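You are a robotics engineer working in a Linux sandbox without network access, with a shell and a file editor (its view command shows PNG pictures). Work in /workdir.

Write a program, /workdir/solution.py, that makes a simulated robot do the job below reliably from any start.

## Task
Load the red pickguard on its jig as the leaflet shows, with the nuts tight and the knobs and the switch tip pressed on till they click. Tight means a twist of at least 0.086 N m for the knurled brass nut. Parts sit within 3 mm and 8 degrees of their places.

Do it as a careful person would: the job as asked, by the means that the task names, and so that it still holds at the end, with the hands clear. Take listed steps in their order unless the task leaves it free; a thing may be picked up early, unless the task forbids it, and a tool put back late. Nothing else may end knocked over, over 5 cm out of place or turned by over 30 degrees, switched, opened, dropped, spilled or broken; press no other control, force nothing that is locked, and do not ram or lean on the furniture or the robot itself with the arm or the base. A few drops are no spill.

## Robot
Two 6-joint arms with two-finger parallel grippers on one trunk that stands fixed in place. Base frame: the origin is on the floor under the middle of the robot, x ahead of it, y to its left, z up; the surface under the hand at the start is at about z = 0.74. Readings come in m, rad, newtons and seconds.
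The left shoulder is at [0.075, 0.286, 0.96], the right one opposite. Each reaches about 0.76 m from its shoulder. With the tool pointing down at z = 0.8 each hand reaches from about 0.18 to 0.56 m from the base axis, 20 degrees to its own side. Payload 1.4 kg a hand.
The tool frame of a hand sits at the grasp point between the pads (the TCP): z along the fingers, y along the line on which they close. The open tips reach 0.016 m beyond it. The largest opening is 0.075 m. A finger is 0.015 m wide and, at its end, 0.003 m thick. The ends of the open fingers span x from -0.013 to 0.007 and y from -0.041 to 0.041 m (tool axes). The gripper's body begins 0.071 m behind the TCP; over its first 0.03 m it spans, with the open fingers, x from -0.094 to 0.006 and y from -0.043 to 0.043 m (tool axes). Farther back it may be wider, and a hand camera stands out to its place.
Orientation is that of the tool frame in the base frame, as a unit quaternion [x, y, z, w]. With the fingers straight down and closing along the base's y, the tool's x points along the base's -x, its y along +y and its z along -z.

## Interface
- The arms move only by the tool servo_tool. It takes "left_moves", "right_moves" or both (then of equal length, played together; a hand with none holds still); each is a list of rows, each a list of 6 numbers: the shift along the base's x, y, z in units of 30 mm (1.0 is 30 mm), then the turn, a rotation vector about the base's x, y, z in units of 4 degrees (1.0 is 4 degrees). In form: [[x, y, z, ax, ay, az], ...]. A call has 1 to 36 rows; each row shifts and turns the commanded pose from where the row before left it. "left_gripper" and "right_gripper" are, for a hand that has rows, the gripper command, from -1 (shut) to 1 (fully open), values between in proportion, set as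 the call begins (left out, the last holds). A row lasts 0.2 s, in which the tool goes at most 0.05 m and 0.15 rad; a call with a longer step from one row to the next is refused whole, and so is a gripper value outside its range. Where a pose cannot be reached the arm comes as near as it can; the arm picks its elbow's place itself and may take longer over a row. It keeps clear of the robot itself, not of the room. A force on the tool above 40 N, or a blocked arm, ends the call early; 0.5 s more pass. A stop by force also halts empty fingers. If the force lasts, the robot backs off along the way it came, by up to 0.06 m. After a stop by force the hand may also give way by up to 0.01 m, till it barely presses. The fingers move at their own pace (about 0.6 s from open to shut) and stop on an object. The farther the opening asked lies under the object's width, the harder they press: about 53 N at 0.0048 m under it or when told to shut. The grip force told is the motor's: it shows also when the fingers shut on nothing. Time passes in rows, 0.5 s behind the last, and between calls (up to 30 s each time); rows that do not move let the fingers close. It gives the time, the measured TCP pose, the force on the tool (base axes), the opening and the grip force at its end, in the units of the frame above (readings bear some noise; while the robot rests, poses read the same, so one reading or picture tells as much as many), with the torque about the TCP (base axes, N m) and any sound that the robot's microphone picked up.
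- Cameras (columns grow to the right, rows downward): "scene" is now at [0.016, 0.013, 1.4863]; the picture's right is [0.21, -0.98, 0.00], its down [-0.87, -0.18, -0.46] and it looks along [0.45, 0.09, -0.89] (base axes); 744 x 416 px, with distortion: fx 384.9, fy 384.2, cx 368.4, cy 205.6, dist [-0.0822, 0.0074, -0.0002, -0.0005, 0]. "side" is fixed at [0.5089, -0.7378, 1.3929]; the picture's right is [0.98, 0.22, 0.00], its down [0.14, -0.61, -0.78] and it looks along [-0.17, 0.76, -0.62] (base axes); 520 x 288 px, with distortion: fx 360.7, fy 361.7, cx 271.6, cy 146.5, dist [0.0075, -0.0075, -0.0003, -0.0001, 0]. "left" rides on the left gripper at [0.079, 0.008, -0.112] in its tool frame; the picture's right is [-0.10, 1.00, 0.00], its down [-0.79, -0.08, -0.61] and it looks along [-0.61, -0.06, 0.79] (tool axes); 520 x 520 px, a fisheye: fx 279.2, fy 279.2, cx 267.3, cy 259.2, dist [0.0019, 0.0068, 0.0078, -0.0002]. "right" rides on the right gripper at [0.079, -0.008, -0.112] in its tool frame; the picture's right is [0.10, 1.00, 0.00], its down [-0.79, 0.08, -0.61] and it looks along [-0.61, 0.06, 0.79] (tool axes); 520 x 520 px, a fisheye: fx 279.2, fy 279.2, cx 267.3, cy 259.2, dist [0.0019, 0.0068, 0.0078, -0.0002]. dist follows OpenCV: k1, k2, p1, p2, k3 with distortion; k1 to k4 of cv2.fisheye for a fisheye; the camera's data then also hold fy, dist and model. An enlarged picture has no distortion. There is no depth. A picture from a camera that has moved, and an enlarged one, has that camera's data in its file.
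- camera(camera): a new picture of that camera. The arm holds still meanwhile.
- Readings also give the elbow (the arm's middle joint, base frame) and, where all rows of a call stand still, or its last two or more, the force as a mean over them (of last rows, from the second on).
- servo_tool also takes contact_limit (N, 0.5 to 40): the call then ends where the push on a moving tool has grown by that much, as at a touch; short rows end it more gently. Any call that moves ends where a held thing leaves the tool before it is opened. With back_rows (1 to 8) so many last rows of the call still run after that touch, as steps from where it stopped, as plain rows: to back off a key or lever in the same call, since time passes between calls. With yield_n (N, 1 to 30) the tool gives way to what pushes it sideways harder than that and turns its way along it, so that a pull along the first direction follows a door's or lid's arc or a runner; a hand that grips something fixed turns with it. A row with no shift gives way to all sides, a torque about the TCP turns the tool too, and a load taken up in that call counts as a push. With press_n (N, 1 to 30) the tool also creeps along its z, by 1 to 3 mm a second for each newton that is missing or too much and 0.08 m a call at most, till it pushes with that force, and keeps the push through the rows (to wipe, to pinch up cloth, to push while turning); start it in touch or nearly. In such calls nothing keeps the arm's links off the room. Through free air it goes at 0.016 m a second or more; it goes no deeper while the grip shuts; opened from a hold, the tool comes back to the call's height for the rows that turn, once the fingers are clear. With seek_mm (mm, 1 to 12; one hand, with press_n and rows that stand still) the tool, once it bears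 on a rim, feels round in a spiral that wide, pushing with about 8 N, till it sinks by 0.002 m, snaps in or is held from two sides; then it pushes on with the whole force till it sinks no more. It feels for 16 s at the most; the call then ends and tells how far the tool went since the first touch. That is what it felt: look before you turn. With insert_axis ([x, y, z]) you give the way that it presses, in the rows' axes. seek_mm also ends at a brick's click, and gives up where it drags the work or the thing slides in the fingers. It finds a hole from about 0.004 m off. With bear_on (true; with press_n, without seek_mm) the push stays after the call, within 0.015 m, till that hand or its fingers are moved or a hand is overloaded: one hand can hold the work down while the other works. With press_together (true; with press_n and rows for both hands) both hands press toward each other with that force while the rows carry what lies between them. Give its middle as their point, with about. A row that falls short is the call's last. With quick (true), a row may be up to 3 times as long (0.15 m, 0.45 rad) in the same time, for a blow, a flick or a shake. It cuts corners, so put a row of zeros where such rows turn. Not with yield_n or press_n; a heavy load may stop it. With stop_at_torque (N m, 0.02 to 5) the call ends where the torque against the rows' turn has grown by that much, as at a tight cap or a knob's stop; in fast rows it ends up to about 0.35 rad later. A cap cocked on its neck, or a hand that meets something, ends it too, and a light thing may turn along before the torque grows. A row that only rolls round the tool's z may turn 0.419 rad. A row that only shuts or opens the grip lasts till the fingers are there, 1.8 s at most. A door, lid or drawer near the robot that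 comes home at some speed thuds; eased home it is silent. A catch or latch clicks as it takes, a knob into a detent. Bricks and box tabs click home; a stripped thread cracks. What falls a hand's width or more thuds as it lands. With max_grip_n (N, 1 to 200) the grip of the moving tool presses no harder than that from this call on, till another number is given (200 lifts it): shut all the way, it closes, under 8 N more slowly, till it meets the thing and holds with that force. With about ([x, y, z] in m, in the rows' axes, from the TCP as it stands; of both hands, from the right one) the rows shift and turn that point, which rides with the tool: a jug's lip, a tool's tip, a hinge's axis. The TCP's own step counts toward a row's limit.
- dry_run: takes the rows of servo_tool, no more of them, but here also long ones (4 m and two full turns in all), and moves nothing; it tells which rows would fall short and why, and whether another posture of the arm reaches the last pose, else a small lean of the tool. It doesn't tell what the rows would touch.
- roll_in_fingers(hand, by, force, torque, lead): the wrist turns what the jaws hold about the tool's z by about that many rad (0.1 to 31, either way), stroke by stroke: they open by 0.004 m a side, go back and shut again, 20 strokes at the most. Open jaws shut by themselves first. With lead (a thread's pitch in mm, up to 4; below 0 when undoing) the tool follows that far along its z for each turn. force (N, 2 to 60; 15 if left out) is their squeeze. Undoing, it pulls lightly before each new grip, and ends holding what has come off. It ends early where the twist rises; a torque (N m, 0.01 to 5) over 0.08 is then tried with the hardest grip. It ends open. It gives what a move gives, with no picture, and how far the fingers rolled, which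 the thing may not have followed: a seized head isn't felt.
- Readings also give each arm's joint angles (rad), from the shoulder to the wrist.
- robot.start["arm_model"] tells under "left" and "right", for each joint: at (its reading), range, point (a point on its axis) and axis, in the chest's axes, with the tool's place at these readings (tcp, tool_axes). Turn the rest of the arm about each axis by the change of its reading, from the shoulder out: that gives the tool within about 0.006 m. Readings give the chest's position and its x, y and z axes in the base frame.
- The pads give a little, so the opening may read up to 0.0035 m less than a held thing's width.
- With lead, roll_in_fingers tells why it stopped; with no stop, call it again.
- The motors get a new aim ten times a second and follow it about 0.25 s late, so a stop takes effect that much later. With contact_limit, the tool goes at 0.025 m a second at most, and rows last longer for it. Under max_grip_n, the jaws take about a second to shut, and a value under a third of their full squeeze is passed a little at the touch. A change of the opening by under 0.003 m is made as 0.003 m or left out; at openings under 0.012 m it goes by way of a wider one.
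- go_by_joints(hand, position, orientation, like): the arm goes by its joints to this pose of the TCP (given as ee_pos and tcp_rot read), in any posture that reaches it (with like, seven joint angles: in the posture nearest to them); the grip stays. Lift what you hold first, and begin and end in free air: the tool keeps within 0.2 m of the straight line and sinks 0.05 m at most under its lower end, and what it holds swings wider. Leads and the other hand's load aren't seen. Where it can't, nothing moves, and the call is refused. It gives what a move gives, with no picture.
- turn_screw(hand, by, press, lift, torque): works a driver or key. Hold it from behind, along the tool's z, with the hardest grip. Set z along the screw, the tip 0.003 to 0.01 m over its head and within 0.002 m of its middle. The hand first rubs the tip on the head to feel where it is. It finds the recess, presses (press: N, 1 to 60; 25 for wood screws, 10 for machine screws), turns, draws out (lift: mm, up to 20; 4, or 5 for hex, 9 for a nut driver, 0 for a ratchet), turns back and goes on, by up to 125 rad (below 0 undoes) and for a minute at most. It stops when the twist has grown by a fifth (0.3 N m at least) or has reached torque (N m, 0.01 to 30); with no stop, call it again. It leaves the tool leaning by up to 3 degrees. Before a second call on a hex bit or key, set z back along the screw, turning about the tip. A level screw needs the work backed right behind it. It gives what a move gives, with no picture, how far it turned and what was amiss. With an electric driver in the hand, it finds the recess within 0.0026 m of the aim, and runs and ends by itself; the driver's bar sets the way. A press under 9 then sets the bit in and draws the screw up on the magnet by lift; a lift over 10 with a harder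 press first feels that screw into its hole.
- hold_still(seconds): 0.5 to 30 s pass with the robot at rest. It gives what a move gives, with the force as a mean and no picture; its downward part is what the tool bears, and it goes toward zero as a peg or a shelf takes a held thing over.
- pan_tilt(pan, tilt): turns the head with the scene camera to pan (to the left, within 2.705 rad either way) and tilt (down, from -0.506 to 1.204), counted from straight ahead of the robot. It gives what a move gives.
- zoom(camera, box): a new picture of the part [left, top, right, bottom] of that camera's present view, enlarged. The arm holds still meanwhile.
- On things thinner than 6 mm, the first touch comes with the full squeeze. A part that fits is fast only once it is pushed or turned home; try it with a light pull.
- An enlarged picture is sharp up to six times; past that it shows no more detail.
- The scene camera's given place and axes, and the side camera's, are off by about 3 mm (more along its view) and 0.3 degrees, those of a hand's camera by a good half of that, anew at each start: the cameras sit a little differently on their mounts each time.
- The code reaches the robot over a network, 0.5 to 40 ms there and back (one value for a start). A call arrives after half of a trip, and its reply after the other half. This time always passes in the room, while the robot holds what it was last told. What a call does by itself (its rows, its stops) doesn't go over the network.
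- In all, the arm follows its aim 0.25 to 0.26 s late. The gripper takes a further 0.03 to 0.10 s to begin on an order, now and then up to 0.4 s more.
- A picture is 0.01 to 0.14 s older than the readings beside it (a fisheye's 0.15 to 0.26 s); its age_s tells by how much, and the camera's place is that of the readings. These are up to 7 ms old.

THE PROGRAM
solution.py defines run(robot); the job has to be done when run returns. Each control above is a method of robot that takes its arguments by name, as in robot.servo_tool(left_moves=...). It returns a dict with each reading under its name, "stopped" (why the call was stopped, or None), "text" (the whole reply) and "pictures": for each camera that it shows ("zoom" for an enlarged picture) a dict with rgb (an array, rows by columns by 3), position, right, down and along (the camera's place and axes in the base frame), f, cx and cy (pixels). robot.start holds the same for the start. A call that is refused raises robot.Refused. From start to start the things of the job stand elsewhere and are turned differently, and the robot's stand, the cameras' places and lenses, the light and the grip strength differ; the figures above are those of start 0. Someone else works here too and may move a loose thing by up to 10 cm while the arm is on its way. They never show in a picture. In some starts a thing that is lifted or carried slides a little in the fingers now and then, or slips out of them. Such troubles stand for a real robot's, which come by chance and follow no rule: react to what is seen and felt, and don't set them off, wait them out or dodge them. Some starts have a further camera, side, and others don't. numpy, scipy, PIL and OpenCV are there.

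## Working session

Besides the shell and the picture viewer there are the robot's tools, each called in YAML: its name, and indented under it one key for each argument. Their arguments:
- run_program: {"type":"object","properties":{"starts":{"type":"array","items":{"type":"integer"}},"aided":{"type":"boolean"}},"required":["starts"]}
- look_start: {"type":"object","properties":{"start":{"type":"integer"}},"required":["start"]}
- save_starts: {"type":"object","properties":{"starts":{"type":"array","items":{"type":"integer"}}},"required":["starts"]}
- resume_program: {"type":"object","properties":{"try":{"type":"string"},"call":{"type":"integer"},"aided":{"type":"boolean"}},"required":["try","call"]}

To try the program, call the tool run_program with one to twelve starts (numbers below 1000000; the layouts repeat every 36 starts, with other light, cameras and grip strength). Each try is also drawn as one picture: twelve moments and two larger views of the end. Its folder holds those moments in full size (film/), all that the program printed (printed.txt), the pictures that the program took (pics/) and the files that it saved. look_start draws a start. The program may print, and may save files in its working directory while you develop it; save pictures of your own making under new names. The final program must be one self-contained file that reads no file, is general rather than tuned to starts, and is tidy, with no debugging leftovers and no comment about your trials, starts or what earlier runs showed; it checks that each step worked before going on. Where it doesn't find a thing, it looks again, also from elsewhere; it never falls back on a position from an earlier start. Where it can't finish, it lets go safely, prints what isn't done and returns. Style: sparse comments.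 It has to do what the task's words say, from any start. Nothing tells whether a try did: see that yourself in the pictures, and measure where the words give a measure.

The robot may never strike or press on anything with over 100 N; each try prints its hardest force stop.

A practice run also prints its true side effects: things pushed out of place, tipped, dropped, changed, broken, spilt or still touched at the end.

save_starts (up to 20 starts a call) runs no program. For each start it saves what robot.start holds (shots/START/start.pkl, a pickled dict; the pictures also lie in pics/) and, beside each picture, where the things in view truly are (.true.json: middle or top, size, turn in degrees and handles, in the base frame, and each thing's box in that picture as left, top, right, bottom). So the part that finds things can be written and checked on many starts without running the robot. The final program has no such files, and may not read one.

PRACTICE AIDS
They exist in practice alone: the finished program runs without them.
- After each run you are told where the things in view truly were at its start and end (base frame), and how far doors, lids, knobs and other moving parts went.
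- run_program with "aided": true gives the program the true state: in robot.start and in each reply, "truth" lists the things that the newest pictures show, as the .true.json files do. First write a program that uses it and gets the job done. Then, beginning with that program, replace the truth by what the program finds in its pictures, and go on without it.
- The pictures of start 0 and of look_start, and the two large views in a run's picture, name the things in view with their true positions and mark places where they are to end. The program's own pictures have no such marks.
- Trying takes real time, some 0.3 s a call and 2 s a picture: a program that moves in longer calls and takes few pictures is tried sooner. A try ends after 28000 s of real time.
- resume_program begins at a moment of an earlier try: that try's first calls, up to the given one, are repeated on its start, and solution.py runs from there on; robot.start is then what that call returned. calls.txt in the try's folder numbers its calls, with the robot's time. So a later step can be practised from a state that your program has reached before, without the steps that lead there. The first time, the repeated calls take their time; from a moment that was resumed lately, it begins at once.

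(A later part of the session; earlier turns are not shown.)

```bash
cd /workdir/dev; cat p5_find.py p5_g_detect.py; grep -n "def \|^class " p2_shape.py; cat t65.py | head -70
```

```text
def out_of_view(view, pts, things):
    """Which points lie behind these things or the robot."""
    eye = view.T[:3, 3]
    hidden = SLAB.hides(eye, pts)
    for thing in things:
        back = inv(thing.pose)
        hidden |= thing.shape.hides(apply(back, eye), apply(back, pts), -0.0003 if thing.kind is JIG else -0.00005)
    if view.tool is not None:
        back = inv(view.tool)
        hidden |= hand_hides(apply(back, eye), apply(back, pts), view.width)
    return hidden


def visible_edges(view, thing, T, others):
    """The thing's edge samples at pose T that neither the other things nor the hand hide."""
    edges = thing.shape.edges[thing.shape.shown(apply(inv(T), view.T[:3, 3]))]
    edges = edges[view.inside(view.project(apply(T, edges[:, :3])), -30)]
    return edges[~out_of_view(view, apply(T, edges[:, :3]), [other for other in others if other is not thing])]


def by_its_board(view, pot, things, span):
    """A pot's pose, turned about the shaft to where the brown of its board shows; a hidden board keeps its heading."""
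    grid = np.mgrid[-22:22:0.4, -22:22:0.4].reshape(2, -1).T
    grid = grid[np.abs(np.linalg.norm(grid, axis=1) - 17) < 4.5]
    pts = apply(pot.pose, raised(grid, 10.7) * MM)
    seen = ~out_of_view(view, pts, [pot] + things) & view.inside(view.project(pts))
    if not seen.any():
        return pot.pose
    miss = (view.sample(view.project(pts[seen]), tones(view, 0.7)) - view.arm.wood - (-0.6, 0.04, 0.09)) / (0.45, 0.12, 0.04)
    brown, (x, y) = np.exp(-0.5 * (miss ** 2).sum(1)) - 0.35, grid[seen].T
    turns = np.arange(-span, span, 0.01)
    scores = [brown[(np.abs(x * c + y * s - 12) < 6.2) & (np.abs(y * c - x * s) < 9.1)].sum() for c, s in zip(np.cos(turns), np.sin(turns))]
    return pot.pose @ pose(R=rot_z(turns[np.argmax(scores - 8 * np.abs(turns))]))


def carried(edges, T):
    return np.c_[apply(T, edges[:, :3]), edges[:, 3:6] @ T[:3, :3].T, edges[:, 6]]


def best_shift(view, poses, edges, reach, cell=3):
    """The best match of one of these poses, slid along its level by up to reach; with its score."""
    best = (-1.0, None)
    for T in poses:
        samples = edges(view, T)
        if len(samples) < 8:
            continue
        middle = apply(T, samples[:, :3].mean(0))
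        span = int(reach * view.f[0] / norm(middle - view.T[:3, 3]) / cell) + 1
        scores = cv2.GaussianBlur(shift_scores(view, T, samples[::1 + len(samples) // 250], cell, span), (0, 0), 0.7)
        row, column = np.unravel_index(scores.argmax(), scores.shape)
        if scores[row, column] > best[0]:
            there = view.on_plane(view.project(middle) + cell * np.array([column - span, row - span]), middle[2])
            best = (float(scores[row, column]), shifted(T, there - middle))
    return best


def turned(T, angle, about):
    return pose(about, rot_z(angle)) @ pose(-np.asarray(about)) @ T


def world_prior(T, shift, turn):
    """Stiffness in a pose's own axes for errors of these sizes along and about the base's."""
    R = np.kron(np.eye(2), T[:3, :3])
    return R.T @ np.diag(1 / np.r_[shift, turn] ** 2) @ R


def fit_thing(view, thing, others, sigma, reaches, start=None):
    start = thing.pose if start is None else start
    return fit_pose([view], lambda view, T: visible_edges(view, thing, T, others), start, start, sigma, reaches)


def silhouette(view, shape, T, corner=(0, 0), size=None):
    mask = np.zeros(size or (view.h, view.w), np.uint8)
    for solid in shape.solids:
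        uv = np.clip(view.project(apply(T, solid.corners)) - corner, -2e4, 2e4)
        cv2.fillConvexPoly(mask, cv2.convexHull(np.round(uv * 8).astype(np.int32)), 1, shift=3)
    return mask


def widened(mask, cells):
    return cv2.dilate(mask, cv2.getStructuringElement(cv2.MORPH_ELLIPSE, (2 * cells + 1,) * 2))


def running_median(image, reach, axis):
    pad = [(reach * (k == axis),) * 2 for k in range(3)]
    window = np.sort(np.lib.stride_tricks.sliding_window_view(np.pad(image, pad, constant_values=np.nan), 2 * reach + 1, axis))
    return np.nan_to_num(np.take_along_axis(window, np.isfinite(window).sum(-1, keepdims=True) // 2, -1)[..., 0], nan=9.0)


def standing_out(flat, bare):
    """From 0 to 1, how unlike the bench a pixel is, whose colour runs in stripes along or across it."""
    image = tones(flat, 0.7)
    bench, gaps = np.where(bare[..., None] > 0, image, np.nan), []
    for axis, sparse in enumerate((bench[::6], bench[:, ::6])):
        usual = cv2.resize(running_median(sparse, 15, axis), (flat.w, flat.h), interpolation=cv2.INTER_NEAREST)
        gaps.append(np.linalg.norm((image - usual) * np.float32([1, 1.5, 2]), axis=-1))
    return np.clip((np.minimum(*gaps) - 0.08) / 0.2, 0, 1) * bare


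def window(image, centre, half):
    return cv2.getRectSubPix(image, (2 * half + 1,) * 2, tuple(map(float, centre)))


def match_kind(flat, odd, kind, level, uv, span):
    """The best pose for this kind near a pixel of the level picture, by its edges and by the patch that it covers."""
    best, point = (1.1, None), flat.on_plane(uv, level + kind.shape.centre[2])
    half = int(1.5 * kind.shape.radius / flat.cell) + 6
    patch, tries = window(odd, uv, half + span), []
    for yaw in np.arange(0, kind.period or 0.01, min(0.003 / kind.shape.radius, 0.3)):
        T = flat_pose(*(point - rot_z(yaw) @ kind.shape.centre)[:2], level, yaw)
        inside = silhouette(flat, kind.shape, T, uv - half, (2 * half + 1,) * 2)
        round_it = widened(inside, 5) - widened(inside, 1)
        template = (inside / max(inside.sum(), 1) - round_it / max(round_it.sum(), 1)).astype(np.float32)
        tries.append((T, cv2.matchTemplate(patch, template, cv2.TM_CCORR)))
    enough = max(0.1, max(scores.max() for _, scores in tries) - 0.25)
    for T, scores in tries:
        if scores.max() > enough:
            samples = kind.shape.edges[kind.shape.shown(apply(inv(T), flat.T[:3, 3]))]
            scores += 2 * cv2.GaussianBlur(shift_scores(flat, T, samples[::1 + len(samples) // 120], 1, span), (0, 0), 0.6)
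            row, column = np.unravel_index(scores.argmax(), scores.shape)
            if scores[row, column] > best[0]:
                there = flat.on_plane(uv + [column - span, row - span], point[2])
                best = (float(scores[row, column]), shifted(T, there - point))
    return best


def wood_tone(view, jig):
    uv = view.project(apply(jig.pose, np.mgrid[-0.14:0.14:0.005, -0.1:0.1:0.005, 0:1].reshape(3, -1).T))
    return np.median(view.sample(uv[view.inside(uv)], tones(view, 0.7)), 0)


def colour_misfit(view, thing, wood):
    inner = cv2.erode(silhouette(view, thing.shape, thing.pose), np.ones((3, 3), np.uint8)) > 0
    if not inner.any():
        return np.inf
    miss = tones(view, 0.7)[inner].mean(0) - wood - thing.kind.colour
    spread = [0.5 if miss[0] > 0 and thing.name in SHINY else 0.2, 0.045 if thing.name == TIP.name else 0.12, 0.07]
    return float(((miss / spread) ** 2).sum())


def in_view(flat, view, things, level, support):
    """The pixels of a level picture that show the bench, or the top of a support, with nothing known in front."""
    hidden = silhouette(flat, SLAB, np.eye(4))
    for thing in things:
        if support is None or (thing is not support and apply(thing.pose, thing.shape.corners)[:, 2].max() > level):
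            hidden |= silhouette(flat, thing.shape, thing.pose)
    if view.tool is not None:
        pts = flat.on_plane(np.stack(np.meshgrid(np.arange(0, flat.w, 4), np.arange(0, flat.h, 4)), -1), level)
        back = inv(view.tool)
        hand = hand_hides(apply(back, view.T[:3, 3]), apply(back, pts.reshape(-1, 3)), view.width).reshape(pts.shape[:2])
        hidden |= widened(cv2.resize(hand.astype(np.uint8), (flat.w, flat.h)), 4)
    for outline in support.shape.marks[1:] if support else ():
        cv2.fillConvexPoly(hidden, cv2.convexHull(flat.project(apply(support.pose, outline[:, :3])).round().astype(np.int32)), 1)
    bare = (1 - widened(hidden, 2)) * flat.covered
    return bare if support is None else bare * silhouette(flat, support.shape, support.pose)


def find_parts(views, low, high, wanted, things, wood, support=None):
    """Looks in pictures from one place for the parts whose names are wanted, on the bench or on top of a support."""
    level = TABLE if support is None else support.pose[2, 3] + TOPS[support.name]
    flat = level_view(views, level, np.subtract(low, 0.03), np.add(high, 0.03), 0.001)
    odd = standing_out(flat, in_view(flat, views[0], things, level, support)).astype(np.float32)
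    found = []

    @cache
    def rate(name, x, y, w, h, area):
        kind, uv = next(kind for kind in PARTS + FALLEN if kind.name == name), np.array([x + w // 2, y + h // 2])
        point = flat.on_plane(uv, level)
        if area < 0.5 * (kind.shape.radius / flat.cell) ** 2 or (point[:2] < low).any() or (point[:2] > high).any():
            return 0.0, None
        score, T = match_kind(flat, odd, kind, level, uv, int(np.clip(max(w, h) / 2 - 500 * kind.shape.radius, 8, 60)))
        if T is None:
            return 0.0, None
        thing = Thing(kind, T)
        view = max(views, key=lambda view: np.minimum(view.project(point), [view.w, view.h] - view.project(point)).min())
        fit = fit_thing(view, thing, things, world_prior(T, [0.002, 0.002, 0.0001], [0.001, 0.001, 0.08]), (4, 3, 2.5))
        thing.pose = fit.pose
        return score + 2 * fit.support - 0.25 * max(0.0, colour_misfit(flat, thing, wood) - 2), thing

    def lacking(kind):
        return wanted.count(part_name(kind)) > sum(thing.name == part_name(kind) for thing in found)

    def best_match(kind):
        solid = cv2.morphologyEx((odd > 0.5).astype(np.uint8), cv2.MORPH_OPEN, np.ones((3, 3), np.uint8))
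        patches = [tuple(patch) for patch in cv2.connectedComponentsWithStats(widened(solid, 2))[2][1:]]
        for patch in sorted(patches, key=lambda patch: -rate(kind.name, *patch)[0]):
            merit, thing = rate(kind.name, *patch)
            if merit < 2.3 or thing.near(found + [other for other in things if other.kind.colour], 0.01):
                continue
            rivals = (rate(rival.name, *patch) for rival in PARTS if lacking(rival) and part_name(rival) != part_name(kind) and merit < 3.5)
            if not any(other > merit and norm(rival.centre() - thing.centre()) < 0.012 for other, rival in rivals):
                return thing

    for kind in PARTS * 2 + FALLEN:
        while lacking(kind) and (thing := best_match(kind)):
            found.append(thing)
            odd *= 1 - widened(silhouette(flat, thing.shape, thing.pose), 3)
    return found
6:def ring(r, n=24, centre=(0, 0), start=0.0):
11:def rectangle(x0, x1, y0, y1):
15:def box(length, width):
19:def stadium(length, width, n=10):
25:def tapered(half_length, half_width, straight, end):
30:def placed(outline, x, y, degrees=0.0):
34:def raised(outline, z):
38:def loft(*levels):
42:def prism(outline, z0, z1):
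46:def lathe(*profile, n=28):
50:def unit(v):
54:def line_samples(a, b, step, polarity, face1, face2, crease):
62:def mark(outline, z, polarity=0, step=2.0, closed=True, face=(0, 0, 1)):
69:def side_normals(body):
73:def body_edges(body, step, creases):
87:class Solid:
90:    def __init__(self, corners):
95:    def distance(self, pts):
98:    def hides(self, eye, pts, grow=-0.00005):
106:class Shape:
109:    def __init__(self, bodies, marks=(), bulk=(), step=2.0, creases=True):
115:    def measure(self):
120:    def moved(self, T):
129:    def hides(self, eye, pts, grow=-0.00005):
136:    def shown(self, eye):
from t64 import *
import time
# median picture per run and side, in a fixed virtual camera
def med(run,s):
    V=views(run,s); v0=m.View(dict(rgb=np.zeros((260,520,3),np.uint8),position=[0,0,0],right=[1,0,0],down=[0,1,0],along=[0,0,1],f=600,cx=260,cy=150))
    g=np.stack(np.meshgrid(np.arange(520),np.arange(260)),-1); P=np.concatenate([(g-v0.c)/v0.f,np.ones((260,520,1))],-1)
    v0.rgb=np.median([v.sample(v.pixels(P)) for v in V],0).astype(np.uint8); v0.T=NOM[s]; return v0
try: M=pickle.load(open('med.pkl','rb'))
except Exception: M={(r,s):med(r,s) for r in D for s in m.SIDES}; pickle.dump(M,open('med.pkl','wb'))
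def model(p):
    return [((-23,p[0],-4),(-4,p[1],15)),((-2,p[2],16),(5,p[3],16)),((p[6],0.2,16),(p[6],2.2,16)),((6,2.6+p[4],13),(6,6.6+p[5],-7))]
def S_of(p):
    S=samples(model(p),74.9); S[:,6]*=-1; return S
p=np.array([0,0,0,0,0,0,6.]); poses={k:np.eye(4) for k in M}
F=m.pose([0.002,0,0.012])
for it in range(4):
    S=m.carried(S_of(p),m.inv(F)); A=[];b=[];sup=[];ts=[]
    for k,v in M.items():
        f=m._fit_pose([v],lambda *_:S,poses[k]@F,F,[0.004]*3+[0.003]*3,(20,14,10,6,4,2.5) if it==0 else (5,3,2.5)); poses[k]=f.pose@m.inv(F); sup.append(f.support); ts.append((f.pose-F)[:3,3]*1e3)
        C=m.inv(v.T)@poses[k]; uv,n=m.image_edges(v,C,S_of(p)); off,st=m.find_edges(v,uv,n,S[:,6],3.5)
        J=np.array([((m.image_edges(v,C,S_of(p+1e-3*e))[0]-uv)*n).sum(1)/1e-3 for e in np.eye(7)]).T
        # take the pose's freedom out
        Jp=np.array([((m.image_edges(v,C@m.nudge(np.r_[1e-6*e,0,0,0]),S_of(p))[0]-uv)*n).sum(1)/1e-3 for e in np.eye(3)]).T
        w=st*np.exp(-0.25*off**2); J,Jp,off=J*w[:,None],Jp*w[:,None],off*w; Q=np.eye(len(off))-Jp@np.linalg.pinv(Jp); A.append(Q@J); b.append(Q@off)
    A=np.vstack(A+[np.diag([3,3,3,3,3,3,3.])]); b=np.concatenate(b+[np.zeros(7)]); p=p+np.linalg.lstsq(A,b,rcond=None)[0]; ts=np.array(ts)
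    print(it,'p',p,'support',np.percentile(sup,[0,10,50]),'mean',ts.mean(0),ts[::2].mean(0),ts[1::2].mean(0),'std',ts.std(0))
ax=NOM['left'][:3,:3]; print('in camera axes',(ts[::2]@ax).std(0))
rot=np.array([m.rotvec(P[:3,:3]) for P in poses.values()])*1e3; print('rot',rot.mean(0),rot.std(0))
pickle.dump((p,poses),open('fingerfit.pkl','wb'))
```

```bash
cd /workdir/dev; cat d_log.py d_spy.py d_main.py; cat t58.py; cat t66.py; sed -n '/^def line_samples/,/^def /p' p2_shape.py
```

```text
# ---- development harness ----
import pickle, time, traceback, functools, os
np.set_printoptions(precision=1, suppress=True, linewidth=220)
class Tap:
    def __init__(s, robot):
        s._r = robot; s.start = robot.start; s.Refused = robot.Refused; s.log = []; s.t = 0; s.truth = robot.start.get('truth'); s.n0 = 0
    def __getattr__(s, name):
        def call(**kw):
            r = getattr(s._r, name)(**kw); s.t = r.get('time', s.t); s.truth = r.get('truth') or s.truth
            d = {k: v for k, v in r.items() if k not in ('pictures', 'truth')}
            d['pictures'] = {c: {k: v for k, v in p.items() if k != 'rgb'} for c, p in r.get('pictures', {}).items()}
            s.log.append((name, kw, d))
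            odd = [l for l in r.get('text', '').split('\n') if not l.startswith(('left_', 'right_', 'time', 'chest', 'head', 'left joints', 'right joints', 'stops so far'))]
            if odd and name not in ('zoom', 'camera', 'dry_run'): say('!', name, ' | '.join(odd)[:330])
            return r
        return call
TAP = None; LINES = []; MARKS = []; SAVED = {}
def say(*a):
    LINES.append('%d %.0f ' % (TAP.n0 + len(TAP.log), TAP.t) + ' '.join(str(x) for x in a))
def mm(v): return (np.asarray(v) * 1000).round(1).tolist()
def dd(A, B): d = np.r_[B[:3, 3] - A[:3, 3], rotvec(B[:3, :3] @ A[:3, :3].T)]; return '%s %s' % (mm(d[:3]), np.degrees(d[3:]).round(1).tolist())
_fit_pose = fit_pose
def fit_pose(views, edges, start, prior, *a, **k):
    f = _fit_pose(views, edges, start, prior, *a, **k)
    import sys; who = sys._getframe(1).f_code.co_name
    if who == 'fit_thing': who = sys._getframe(2).f_code.co_name
    if who in ('<listcomp>', '<genexpr>'): who = sys._getframe(3).f_code.co_name
    if who not in QUIET:
        say('   fit', who, 'sup %.2f n %d' % (f.support, f.count), dd(prior, f.pose))
        for v in views:
            if getattr(v, 'call', None): MARKS.append((v.call, who, v.project(apply(f.pose, edges(v, f.pose)[:, :3])).astype(np.float32)))
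    return f
QUIET = {'rate'}
_init = View.__init__
def _vinit(s, data):
    _init(s, data); s.call = len(TAP.log) if TAP and list(data.get('along')) != [0, 0, -1] else None
View.__init__ = _vinit
def spy(cls, name, text):
    f = getattr(cls, name)
    @functools.wraps(f)
    def g(s, *a, **k):
        n = len(TAP.log); r = f(s, *a, **k); say('  ', name, '(%d)' % (len(TAP.log) - n), text(s, r, *a, **k)); return r
    setattr(cls, name, g)
def snapshot(job):
    st = dict(job.__dict__); st.pop('robot'); st.pop('ground', None); st['wide'] = copy(job.wide); st['wide'].rgb = None; [st['wide'].__dict__.pop(k, 0) for k in ('tones', 'maps')]
    class P(pickle.Pickler):
        def persistent_id(s, o):
            if isinstance(o, Tap): return ('tap',)
            if isinstance(o, View): return ('view', dict(o.__dict__))
            if isinstance(o, Kind): return ('kind', o.name)
            if isinstance(o, Shape): return ('shape', [k.name for k in KINDS if k.shape is o][0])
            if isinstance(o, Arm) and not s.inner: return ('arm', o.side, {k: v for k, v in o.__dict__.items() if k not in ('robot', 'reply')})
            if isinstance(o, Thing): return ('thing', id(o), o.kind.name, {k: v for k, v in o.__dict__.items() if k not in ('kind', 'shape')})
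    import io; b = io.BytesIO(); p = P(b); p.inner = False; st['ground'] = cv2.imencode('.png', np.clip((job.ground - 0.7) * 1e4, 0, 60000).astype(np.uint16))[1]; p.dump(st); SAVED[TAP.n0 + len(TAP.log)] = b.getvalue()
def restore(job, blob):
    import io; seen = {}
    class U(pickle.Unpickler):
        def persistent_load(s, p):
            K = {k.name: k for k in KINDS}
            if p[0] == 'tap': return TAP
            if p[0] == 'view': v = View.__new__(View); v.__dict__.update(p[1]); return v
            if p[0] == 'kind': return K[p[1]]
            if p[0] == 'shape': return K[p[1]].shape
            if p[0] == 'arm':
                if p[1] not in seen: a = seen[p[1]] = Arm(TAP, p[1]); a.__dict__.update(p[2])
                return seen[p[1]]
            if p[1] not in seen: t = seen[p[1]] = Thing(K[p[2]], None); t.__dict__.update(p[3])
            return seen[p[1]]
    job.__dict__.update(U(io.BytesIO(blob)).load()); job.ground = (cv2.imdecode(job.ground, -1) * 1e-4 + 0.7).astype(np.float32)
KINDS = (JIG, GUARD, LEAFLET, STAND, BAR) + PARTS + FALLEN + OVERTURNED + (NUT_UPSIDE_DOWN,)
def harness(robot, main):
    global TAP
    TAP = Tap(robot); t0 = time.time(); c0 = time.process_time()
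    try: main(TAP)
    except BaseException: say('CRASH', traceback.format_exc()[-1500:]); print(LINES[-1][-150:])
    finally:
        say('real %.0f cpu %.0f' % (time.time() - t0, time.process_time() - c0)); print(LINES[-1])
        if type(robot).__name__ != 'Replay':
            open('trace.txt', 'w').write('\n'.join(LINES) + '\n')
            pickle.dump(dict(start=robot.start, first=TAP.start, n0=TAP.n0, log=TAP.log, marks=MARKS, saved=SAVED), open('log.pkl', 'wb'))
spy(Arm,'calibrate',lambda s,r,*a:'%.2f %s'%(r,(s.model*1000).round(0).astype(int).tolist() if len(a[0])>7 else ''))
spy(Arm,'settle',lambda s,r,T,hold=np.eye(4),*a,**k:'err %s at %s'%(mm(r),dd(T,s.tool()@hold)))
spy(Arm,'move',lambda s,r,T,*a,**k:dd(T,s.tool()))
spy(Arm,'grip',lambda s,r,*a,**k:mm(s.width))
spy(Arm,'swing',lambda s,r,T,axis,angle,force=0,*a,**k:'%s %.2f twist %.2f w %s %s'%(r,angle,s.twist,mm(s.width),dd(turned(T,angle,axis),s.tool())))
spy(Arm,'steady_twist',lambda s,r:'%.3f'%r)
spy(Job,'descend',lambda s,r,arm,level,f:'f %s above %s z %s F %s %s'%(f,mm((arm.tool()@s.hold)[2,3]-level),mm((arm.tool()@s.hold)[2,3]-JIG_TOP),TAP.log[-1][2].get(arm.side+'_ft_force'),arm.heard))
_feel=Arm.feel
def feel(s,goal,hold,*a,**k):
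    st=Arm.step; T=[]
    def step(s,*a): st(s,*a); T.append('%.1f,%.1f,%.1f'%tuple(((s.tool()@hold)-goal)[:3,3]*1000))
    Arm.step=step
    try: r=_feel(s,goal,hold,*a,**k)
    finally: Arm.step=st
    say('   feel',r,' '.join(T),dd(goal,s.tool()@hold).split('] ')[1]); return r
Arm.feel=feel
spy(Job,'sight',lambda s,r,arm,p,*a,**k:('part-point %s'%mm(s.load.pose[:3,3]-p)+' %.1f'%np.degrees(wrap(yaw_of(s.load.pose),PI/18)) if s.load.kind is not GUARD else 'guard '+dd(s.jig.pose,s.load.pose)) if s.load else '')
def listing(s): return ' '.join('%s(%.0f,%.0f,%.0f|%.0f)'%(t.kind.name[:7],*t.pose[:3,3]*1000,np.degrees(yaw_of(t.pose))) for t in s.loose+list(s.fixtures.values()))+' MISSING %s'%s.missing()
spy(Job,'survey',lambda s,r:'jig %s '%mm(s.jig.pose[:3,3])+listing(s))
spy(Job,'look_round',lambda s,r,*a:listing(s))
spy(Job,'inspect',lambda s,r,t,*a:'%s %s %.0f'%(t.kind.name,mm(t.pose[:3,3]),np.degrees(yaw_of(t.pose))))
spy(Job,'slide',lambda s,r,t:'SLID')
spy(Job,'stand_up',lambda s,r,*a:'STOOD')
spy(Job,'put_aside',lambda s,r,*a:'ASIDE')
spy(Job,'resume',lambda s,r,*a:'RESUMED')
spy(Job,'check_seated',lambda s,r:'SEATED %s %s'%(s.mounted[-1].name,dd(s.mounted[-1].seat,s.mounted[-1].pose)))
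_pick=Job.grasp
def pick(s,leg,thing):
    say('PICK',thing.kind.name,leg.arm.side,mm(thing.pose[:3,3]),'w',mm(leg.width),'lean %.0f'%np.degrees(np.arcsin(-leg.grasp[2,0])),'final' if leg.final else 'via %s'%mm(leg.goal[:2,3])); return _pick(s,leg,thing)
Job.grasp=pick
_do=Job.do
def do(s,step):
    snapshot(s); say('STEP',len(s.mounted),step.kind.name)
    try: return _do(s,step)
    except Exception as e: say('FAILED',repr(e)); raise
Job.do=do
_print=print
def print(*a):
    if a[0]!=LINES[-1] and a[0]!=LINES[-1][-150:]: say('PRINT',*a); a=(TAP.n0+len(TAP.log),)+a
    _print(*a)
_bear=Arm.bear
def bear(s,path,forces,point,*a):
    import sys; r=_bear(s,path,forces,point,*a)
    if sys._getframe(1).f_code.co_name=='slide': say('   bear',r,'%.1f'%np.max(forces),mm(apply(s.tool(),point)),TAP.log[-1][2].get(s.side+'_ft_force'))
    return r
Arm.bear=bear
_run=run
def run(robot): harness(robot,_run)
from fake import *
import time
np.set_printoptions(precision=2,suppress=True,linewidth=200)
m=load_solution(); R=Replay('036_start36'); m.TAP=m.Tap(R); m.LINES.append(''); job=m.Job(m.TAP); m.restore(job,R.d['saved'][416])
for t in job.things(): t.unsure=False
print(m.listing(job))
def seat_of(step): return job.jig.pose @ m.flat_pose(step.spot[0]*1e-3, step.spot[1]*1e-3, step.seat*1e-3, np.radians(step.spot[2]))
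nut=m.Thing(m.NUT,m.flat_pose(0.172,-0.152,0.74,0)); job.loose.append(nut)
pot=[t for t in job.loose if t.name=='pot'][0]
for t,step in ((nut,m.STEPS[11]),(pot,m.STEPS[8])):
    t0=time.time(); leg=job.plan(t,step,seat_of(step)); print(t.name,leg and (leg.arm.side,leg.final,leg.cost,np.degrees(np.arcsin(-leg.grasp[2,0]))),time.time()-t0)
    if leg: arm=leg.arm; T=t.pose@leg.grasp; op=m.gape(leg.width)
    else: arm,T,depth,shift=m.plan_slide(job.arms,t,job.relief(t),job.low[0]); op=0; print(arm.side,'down in tool',-T[2,:3],'tip',m.apply(T,m.FINGERTIP)*1e3,depth,shift,time.time()-t0)
    arm.q=m.PARKED[arm.side]; p=m.route(arm,arm.joints(m.above(T,m.HOVER)),job.relief(),op); print(len(p),m.body_gap(arm,np.array([arm.tool(q) for q in p]),op)[-22:]*1e3,time.time()-t0)
    tools=m.random_tools(400000,1.0); tools[:,:3,3]=t.pose[:3,3]+[0,0,0.0006+0.015*(t is pot)]-tools[:,:3,:3]@m.FINGERTIP
    tools=tools[np.abs(tools[:,2,1])<0.35][:40000]; tools[:,2,3]+=0.0006+0.015*(t is pot)+0.74-m.hand_in(tools,0.016)[:,:,2].min(1)
    for arm in job.arms:
        c=m.ease(arm,tools,0.024,job.relief(t)); ok=np.isfinite(c); print(arm.side,ok.sum(),[(round(c[i],1),np.degrees(np.arcsin(-tools[i,2,:2])).round().tolist()) for i in np.argsort(c+3*np.abs(tools[:,2,1]))[:6] if ok[i]])
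from jt import *
np.set_printoptions(precision=1,suppress=True,linewidth=200)
run,side=sys.argv[1:3]; L=joints_log(run,side); R=Replay(run); out=[]
for k,(n,rows,aim,q,F,M,w) in L.items():
    if n=='go_by_joints' and R.d['log'][k-1][1]['hand']==side: out.append((k,None))
    if rows and np.isfinite(aim).all():
        J=m.jacobian(side,q); gap=-(J.T@np.r_[F,M])/m.STIFFNESS
        A,B=m.fk(side,aim),m.fk(side,q+gap); out.append((k,np.r_[(A-B)[:3,3],m.rotvec(B[:3,:3].T@A[:3,:3])]*1e3,(aim-q-gap)*1e3,(aim-q)*1e3,gap*1e3))
buf=[]
def flush():
    if buf: print(buf[0][0],len(buf),'pose err',np.mean([b[1] for b in buf],0),'joint',np.mean([b[2] for b in buf],0),'sd',np.std([b[2] for b in buf],0)); buf.clear()
for o in out:
    if o[1] is None: flush(); print(o[0],'resync')
    else:
        buf.append(o)
        if len(buf)>=int(sys.argv[3]): flush()
flush()
G=np.array([o[3] for o in out if o[1] is not None]); H=np.array([o[4] for o in out if o[1] is not None]); print([round(np.polyfit(G[:,i],H[:,i],1)[0],2) for i in range(6)])
def line_samples(a, b, step, polarity, face1, face2, crease):
    """Rows of position, direction, polarity, the two faces' normals and a flag for sharp edges."""
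    n = max(1, int(norm(b - a) / step + 0.437))
    margin = 0.06 if n > 1 else 0.0
    return [np.r_[(a + (b - a) * s) * MM, unit(b - a), polarity, face1, face2, crease]
            for s in margin + (1 - 2 * margin) * (np.arange(n) + 0.5) / n]


def mark(outline, z, polarity=0, step=2.0, closed=True, face=(0, 0, 1)):
```

```bash
cd /workdir/dev; cat t64.py | head -40; sed -n 60,68p p2_shape.py; cat fake.py | head -60; cat smoke.py | head -80; cat ed.py
```

```text
from t60 import *
import t60
NOM={}
for s,y in (('left',1),('right',-1)):
    Rs=[(m.inv(T)@m.View(dict(d,rgb=np.zeros((2,2,3),np.uint8))).T)[:3,:3] for run in D for f,d,T,w in D[run][s][0]]
    NOM[s]=m.pose(np.array([78.97,7.73*y,-112.4])*1e-3,m.Rotation.from_matrix(Rs).mean().as_matrix())
def views(run,s):
    V=views_of(D[run][s][0])
    for v in V: v.T=NOM[s]
    return V
if __name__=='__main__':
    ims=[]
    for run,side in (('038_start74','left'),('038_start83','left'),('038_start87','right'),('036_start53','right')):
        V=views(run,side)
        for s in (-1,1):
            im,(c,r,d,eye)=meanimage(V,np.eye(4),s,400); im=(255*(im[:,:,::-1]/255)**0.6).astype(np.uint8).copy()
            S=samples([((-25,0,-6),(-3,0,16)),((-3,0,16),(7,0,16)),((7,3,16),(7,8,-9))])[:,:3]; a=m.unit(c-eye)
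            p=eye+(S-eye)*(((c-eye)@a)/((S-eye)@a))[:,None]-c
            for u in np.c_[p@r,p@d]/0.028*400+200:
                if abs(u).max()<3000: cv2.circle(im,(int(u[0]*16),int(u[1]*16)),20,(0,255,0),-1,cv2.LINE_AA,4)
            ims.append(im)
    mont(ims,4,'/workdir/pics/a.png')


def mark(outline, z, polarity=0, step=2.0, closed=True, face=(0, 0, 1)):
    """Edges of an anticlockwise outline on a level face; polarity +1 if it is brighter inside, -1 if darker."""
    pts = raised(outline, z)
    pairs = zip(pts, np.roll(pts, -1, 0) if closed else pts[1:])
    return np.array([row for a, b in pairs for row in line_samples(a, b, step, polarity * face[2], face, face, 1)])


# kinematic stand-in that only checks that the code runs (pictures come from a logged run or are blank)
import pickle,sys,glob,cv2,numpy as np,importlib.util
def load_solution(path='/workdir/solution.py'):
    spec=importlib.util.spec_from_file_location('sol',path); m=importlib.util.module_from_spec(spec); sys.modules['sol']=m; spec.loader.exec_module(m); return m
class Diverged(BaseException): pass
class Replay:
    fake=True
    class Refused(Exception): pass
    def __init__(s,run):
        s.d=pickle.load(open(f'/workdir/runs/{run}/log.pkl','rb')); s.start=s.d['start']; s.i=0
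        s.files=[f for f in sorted(glob.glob(f'/workdir/runs/{run}/pics/*.png'),key=lambda f:int(f.split('/')[-1].split('_')[0])) if not f.split('/')[-1].startswith('000_')]
        s.pic={}; k=0
        n=sum(len(r['pictures']) for _,_,r in s.d['log']); k=len(s.files)-n
        for i,(name,kw,r) in enumerate(s.d['log']):
            for c in r['pictures']: s.pic[i+1]=s.files[k]; k+=1
    def __getattr__(s,name):
        def call(**kw):
            if s.i>=len(s.d['log']) or s.d['log'][s.i][0]!=name: raise Diverged(f'call {s.i+1}: {name}')
            r=dict(s.d['log'][s.i][2]); s.i+=1
            r['pictures']={c:dict(p,rgb=cv2.imread(s.pic[s.i])[:,:,::-1]) for c,p in r['pictures'].items()}
            return r
        return call
def sheet(run,calls,cols=4,size=460,out='/workdir/pics/a.png',marks=True):
    from mont import mont
    R=Replay(run); ims=[]
    for c in calls:
        c=min(R.pic,key=lambda k:abs(k-c-0.1)); im=cv2.imread(R.pic[c]); k=size/im.shape[1]; im=cv2.resize(im,None,fx=k,fy=k,interpolation=cv2.INTER_AREA if k<1 else cv2.INTER_CUBIC)
        for j,(n,who,uv) in enumerate([m for m in R.d['marks'] if m[0]==c and marks]):
            for u in (uv+0.5)*k-0.5:
                if abs(u).max()<3000: cv2.circle(im,(int(u[0]*16),int(u[1]*16)),11,[(0,255,0),(255,0,255),(0,0,255),(255,255,0)][j%4],-1,cv2.LINE_AA,4)
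        cv2.putText(im,str(c),(4,22),0,0.7,(0,255,255),2); ims.append(im)
    mont(ims,min(cols,len(ims)),out)
if __name__=='__main__':
    if sys.argv[1]=='replay':
        m=load_solution(); m.run(Replay(sys.argv[2])); open('/workdir/pics/trace.txt','w').write('\n'.join(m.LINES)+'\n')
    else: sheet(sys.argv[1],[int(x) for x in sys.argv[4:]],int(sys.argv[2]),int(sys.argv[3]))
# ideal kinematic robot, vision switched off: checks the code paths and the planner on true layouts
from fake import *
import time,os
from t2 import truth
from scipy.spatial.transform import Rotation
m=load_solution()
class R:
    fake=True
    class Refused(Exception): pass
    def __init__(s,st):
        s.start=pickle.load(open(f'../shots/{st}/start.pkl','rb')); s.t=0; s.w={k:0.075 for k in m.SIDES}; s.tw=0; s.turn=0
        s.T={k:m.pose(s.start[k+'_ee_pos'],Rotation.from_quat(s.start[k+'_tcp_rot']).as_matrix()) for k in m.SIDES}
    def reply(s):
        r=dict(time=s.t,stopped=None,text='',pictures={},heard='snap')
        for k in m.SIDES:
            q=m.ik(k,s.T[k]); assert np.isfinite(q).all()
            j=q*([-1,1,1,1,1,1] if k=='left' else [1,1,1,1,-1,-1])+[0,0,0,0,np.pi/2,0]
            r.update({k+'_joint angles':np.insert(j,2,0),k+'_ee_pos':s.T[k][:3,3].copy(),k+'_tcp_rot':Rotation.from_matrix(s.T[k][:3,:3]).as_quat(),k+'_width':s.w[k],k+'_moment':[0,0,max(0,s.turn-36)*0.19],k+'_ft_force':[0,0,0]})
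        return r
    def go_by_joints(s,hand,position,orientation): s.t+=0.7; s.T[hand]=m.pose(position,Rotation.from_quat(orientation).as_matrix()); return s.reply()
    def servo_tool(s,**kw):
        for k in m.SIDES:
            if k+'_gripper' in kw: s.w[k]=(kw[k+'_gripper']+1)*0.0375 or s.width; s.t+=0.5
            for row in kw.get(k+'_moves',[]):
                assert m.norm(row[:3])*.03<=.05 and m.norm(row[3:])*np.radians(4)<=.15
                s.T[k]=m.pose(s.T[k][:3,3]+np.array(row[:3])*.03,m.rot(np.radians(4)*np.array(row[3:]))@s.T[k][:3,:3]); s.t+=0.2
                if s.w[k]==0.015 and s.screw: s.turn-=row[5]*np.radians(4)
        s.t+=0.5; return s.reply()
K={'coil':m.COIL,'cover':m.COVER,'potentiometer':m.POT,'switch':m.SWITCH,'nut':m.NUT,'knob':m.KNOB,'pickguard':m.GUARD}
def layout(job,st):
    TR=truth(st); g=[t for t in TR if 'guard' in t['name']][0]
    job.jig=m.Thing(m.JIG,m.flat_pose(g['centre'][0],g['centre'][1]-0.24,m.JIG_TOP,0)); job.mounted=[job.jig]
    if os.path.exists(f'lay/{st}.pkl'): D=pickle.load(open(f'lay/{st}.pkl','rb')); job.jig.pose=D['J']
    KN={k.name:k for k in m.KINDS}; job.scene_error=np.eye(4); J=job.jig.pose; job.lay_out(J)
    for t in TR:
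        k=K.get(t['name'].split()[-1])
        if k is None: continue
        T=m.flat_pose(*t['centre'][:2],t['foot_top_z'][0],np.radians(t['yaw']+(90 if k is m.GUARD else 0)))
        if k is m.POT: T=T@m.pose((-0.003,0,0))
        job.loose.append(m.Thing(k,T))
        if k is m.GUARD: job.fixtures['stand']=m.Thing(m.STAND,T)
    job.fixtures['leaflet']=m.Thing(m.LEAFLET,J@m.pose((0.16,0,-0.03))); job.fixtures['bar']=m.Thing(m.BAR,J@m.flat_pose(-0.17,-0.235,-0.03,np.pi/2))
    rng=np.random.default_rng(st)
    if os.path.exists(f'lay/{st}.pkl'):
        job.loose=[m.Thing(KN[n],T) for n,T in D['loose']]; job.fixtures={n:m.Thing(KN[n],T) for n,T in D['fix'].items()}
    for name in job.missing():
        k=m.LYING_TIP if 'tip' in name else [k for k in m.PARTS if k.name==name][0]; rel=job.relief()
        while 1:
            p=np.r_[rng.uniform(J[:2,3]+[-0.2,-0.37],J[:2,3]+[0.15,-0.13]),m.TABLE]
            if rel.height(p[None],22)[0]<0.742 and p[0]>0.2: break
        job.loose.append(m.Thing(k,m.flat_pose(*p,rng.uniform(0,6.28))))
    job.wide=m.View(job.robot.start['pictures']['scene'])
def sight(s,arm,point,radius,target=None,wide=False):
    s.robot._r.t+=1
    if s.load: s.load.pose=arm.tool()@s.hold
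    v=arm.lens(); v.width=arm.width; return v
m.Job.sight=sight; m.Job.see_loose=lambda *a:None; m.Job.see_held=lambda *a:None; m.Job.refit=lambda *a:None
m.Arm.picture=lambda s,*a:None; m.Arm.friction=lambda s,q:np.zeros(6); m.fit_thing=lambda v,t,*a:m.Fit(t.pose,0.8,100,None)
m.TAPQ=1; m.Job.survey=m.Job.look_round=lambda s,*a:None
_p=m.Job.pick
def pick(s,leg,thing):
    s.robot._r.width=leg.width; s.robot._r.screw=False; s.robot._r.turn=0; print('%s%s%.0f%s'%(thing.kind.name[:3],leg.arm.side[0].upper(),np.degrees(np.arcsin(-leg.grasp[2,0])),('' if leg.final else '>')+'!'*int(leg.cost)),end=' ',flush=True); return _p(s,leg,thing)
m.Job.pick=pick
_s=m.Job.start_nut
def screw(s,*a): s.robot._r.screw=True; return _s(s,*a)
m.Job.start_nut=screw
m.Job.inspect=lambda s,t,*a:print('(i%s)'%('' if s.go_over(t.centre()) else ' NONE'),end='')
_f=m.Arm.feel
m.Arm.feel=lambda s,g,h,r,k,n=12:False if n==6 else _f(s,g,h,r,k,n)
m.Job.clicked=lambda s:s.load is None or s.load.kind in (m.KNOB,m.TIP); m.by_its_board=lambda v,t,*a:v.tool@v.hold
class V: pass
def pic(s,*a): v=V(); v.tool=s.tool(); v.hold=job.hold; return v
m.Arm.picture=pic
_ps=m.plan_slide
def ps(arms,t,rel,e):
    t0=time.time(); r=_ps(arms,t,rel,e); print("\n  SLIDE",t.name,m.mm(t.pose[:2,3]),r[0].side,"down",(-r[1][2,:3]).round(2).tolist(),"tip",m.mm(m.apply(r[1],m.FINGERTIP)),"depth",m.mm(r[2]),m.mm(r[3][:2]),"%.0fs"%(time.time()-t0)); return r
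m.plan_slide=ps
_l=m.longest_stroke
def ls(*a): return _l(*a)
m.longest_stroke=ls
def sub(f,a,b):
    s=open(f).read(); assert s.count(a)==1,(f,a,s.count(a)); open(f,'w').write(s.replace(a,b))
def between(f,a,b,new):
    s=open(f).read(); i=s.index(a); j=s.index(b,i) if b else len(s); open(f,'w').write(s[:i]+new+s[j:])
```

```bash
cd /workdir/dev; mkdir -p bak; tar czf bak/r038.tgz p*.py d_log.py d_spy.py d_main.py; grep -n "def samples" -A10 t60.py t5[0-9].py fing.py 2>/dev/null | head -30; grep -n "def views_of" -A8 t60.py; cat t59.py | head -20; tail -20 smoke.py
```

```text
t60.py:10:def samples(P,w=75):
t60.py-11-    rows=[]
t60.py-12-    for s in (1,-1):
t60.py-13-        for a,b in P:
t60.py-14-            a,b=(np.array(p,float)*[1,s,1]+[0,s*w/2,0] for p in (a,b))
t60.py-15-            rows+=m.line_samples(a,b,1.0,-s,[0,0,1],[0,0,1],1)
t60.py-16-    return np.array(rows)
t60.py-17-def meanimage(V,T,s,size=300):
t60.py-18-    # mean picture resampled on the plane x=7 / as seen, around one fingertip
t60.py-19-    ims=[]
t60.py-20-    for v in V:
5:def views_of(entries):
6-    V=[]
7-    for f,d,T,w in entries:
8-        v=m.View(dict(d,rgb=cv2.imread(f)[:,:,::-1])); v.T=m.inv(T)@v.T; v.width=w; V.append(v)
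9-    return V
10-def samples(P,w=75):
11-    rows=[]
12-    for s in (1,-1):
13-        for a,b in P:
from fake import *
from mont import mont
import glob,os
m=load_solution(); np.set_printoptions(precision=2,suppress=True,linewidth=200)
def calib_views(run):
    R=Replay(run); out={}
    T=open(f'/workdir/runs/{run}/trace.txt').read().split('\n')
    arms={s:m.Arm(R,s) for s in m.SIDES}; models={}
    ends=[(int(l.split()[0]),l) for l in T if ' calibrate ' in l]
    if not ends: return {}
    for i,(name,kw,r) in enumerate(R.d['log'][:ends[-1][0]]):
        for s,a in arms.items():
            if s+'_ee_pos' in r: a.read(r)
        if name=='zoom' and kw['camera'] in arms:
            s=kw['camera']; a=arms[s]; d=r['pictures']['zoom']
            out.setdefault(s,[]).append((R.pic[i+1],d,m.fk(s,a.q),a.width))
            for c,l in ends:
                if c==i+1 and '[' in l: models[s]=np.array(eval(l[l.index('['):]))
    return {s:(v,models.get(s)) for s,v in out.items()}
if __name__=='__main__':
def pic(s,*a): v=V(); v.tool=s.tool(); v.hold=job.hold; return v
m.Arm.picture=pic
_ps=m.plan_slide
def ps(arms,t,rel,e):
    t0=time.time(); r=_ps(arms,t,rel,e); print("\n  SLIDE",t.name,m.mm(t.pose[:2,3]),r[0].side,"down",(-r[1][2,:3]).round(2).tolist(),"tip",m.mm(m.apply(r[1],m.FINGERTIP)),"depth",m.mm(r[2]),m.mm(r[3][:2]),"%.0fs"%(time.time()-t0)); return r
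m.plan_slide=ps
_l=m.longest_stroke
def ls(*a): return _l(*a)
m.longest_stroke=ls
for st in map(int,sys.argv[1:] if __name__=="__main__" else []):
    m.TAP=m.Tap(R(st)); m.TAP._r.screw=False; job=m.Job(m.TAP); t0=time.time(); m.LINES.append('')
    def prepare(s):
        for arm in s.arms: arm.follow(m.eased(arm.q,m.PARKED[arm.side],arm.side))
        layout(s,st)
    m.Job.prepare=prepare; print('\n==',st)
    try: job.work()
    except KeyboardInterrupt: pass
    except m.Failed as e: print('FAILED',e); job.withdraw()
    print('\nsim %.0f cpu %.0f calls %d'%(m.TAP.t,time.time()-t0,len(m.TAP.log)))
open('/workdir/pics/trace.txt','w').write('\n'.join(m.LINES))
```

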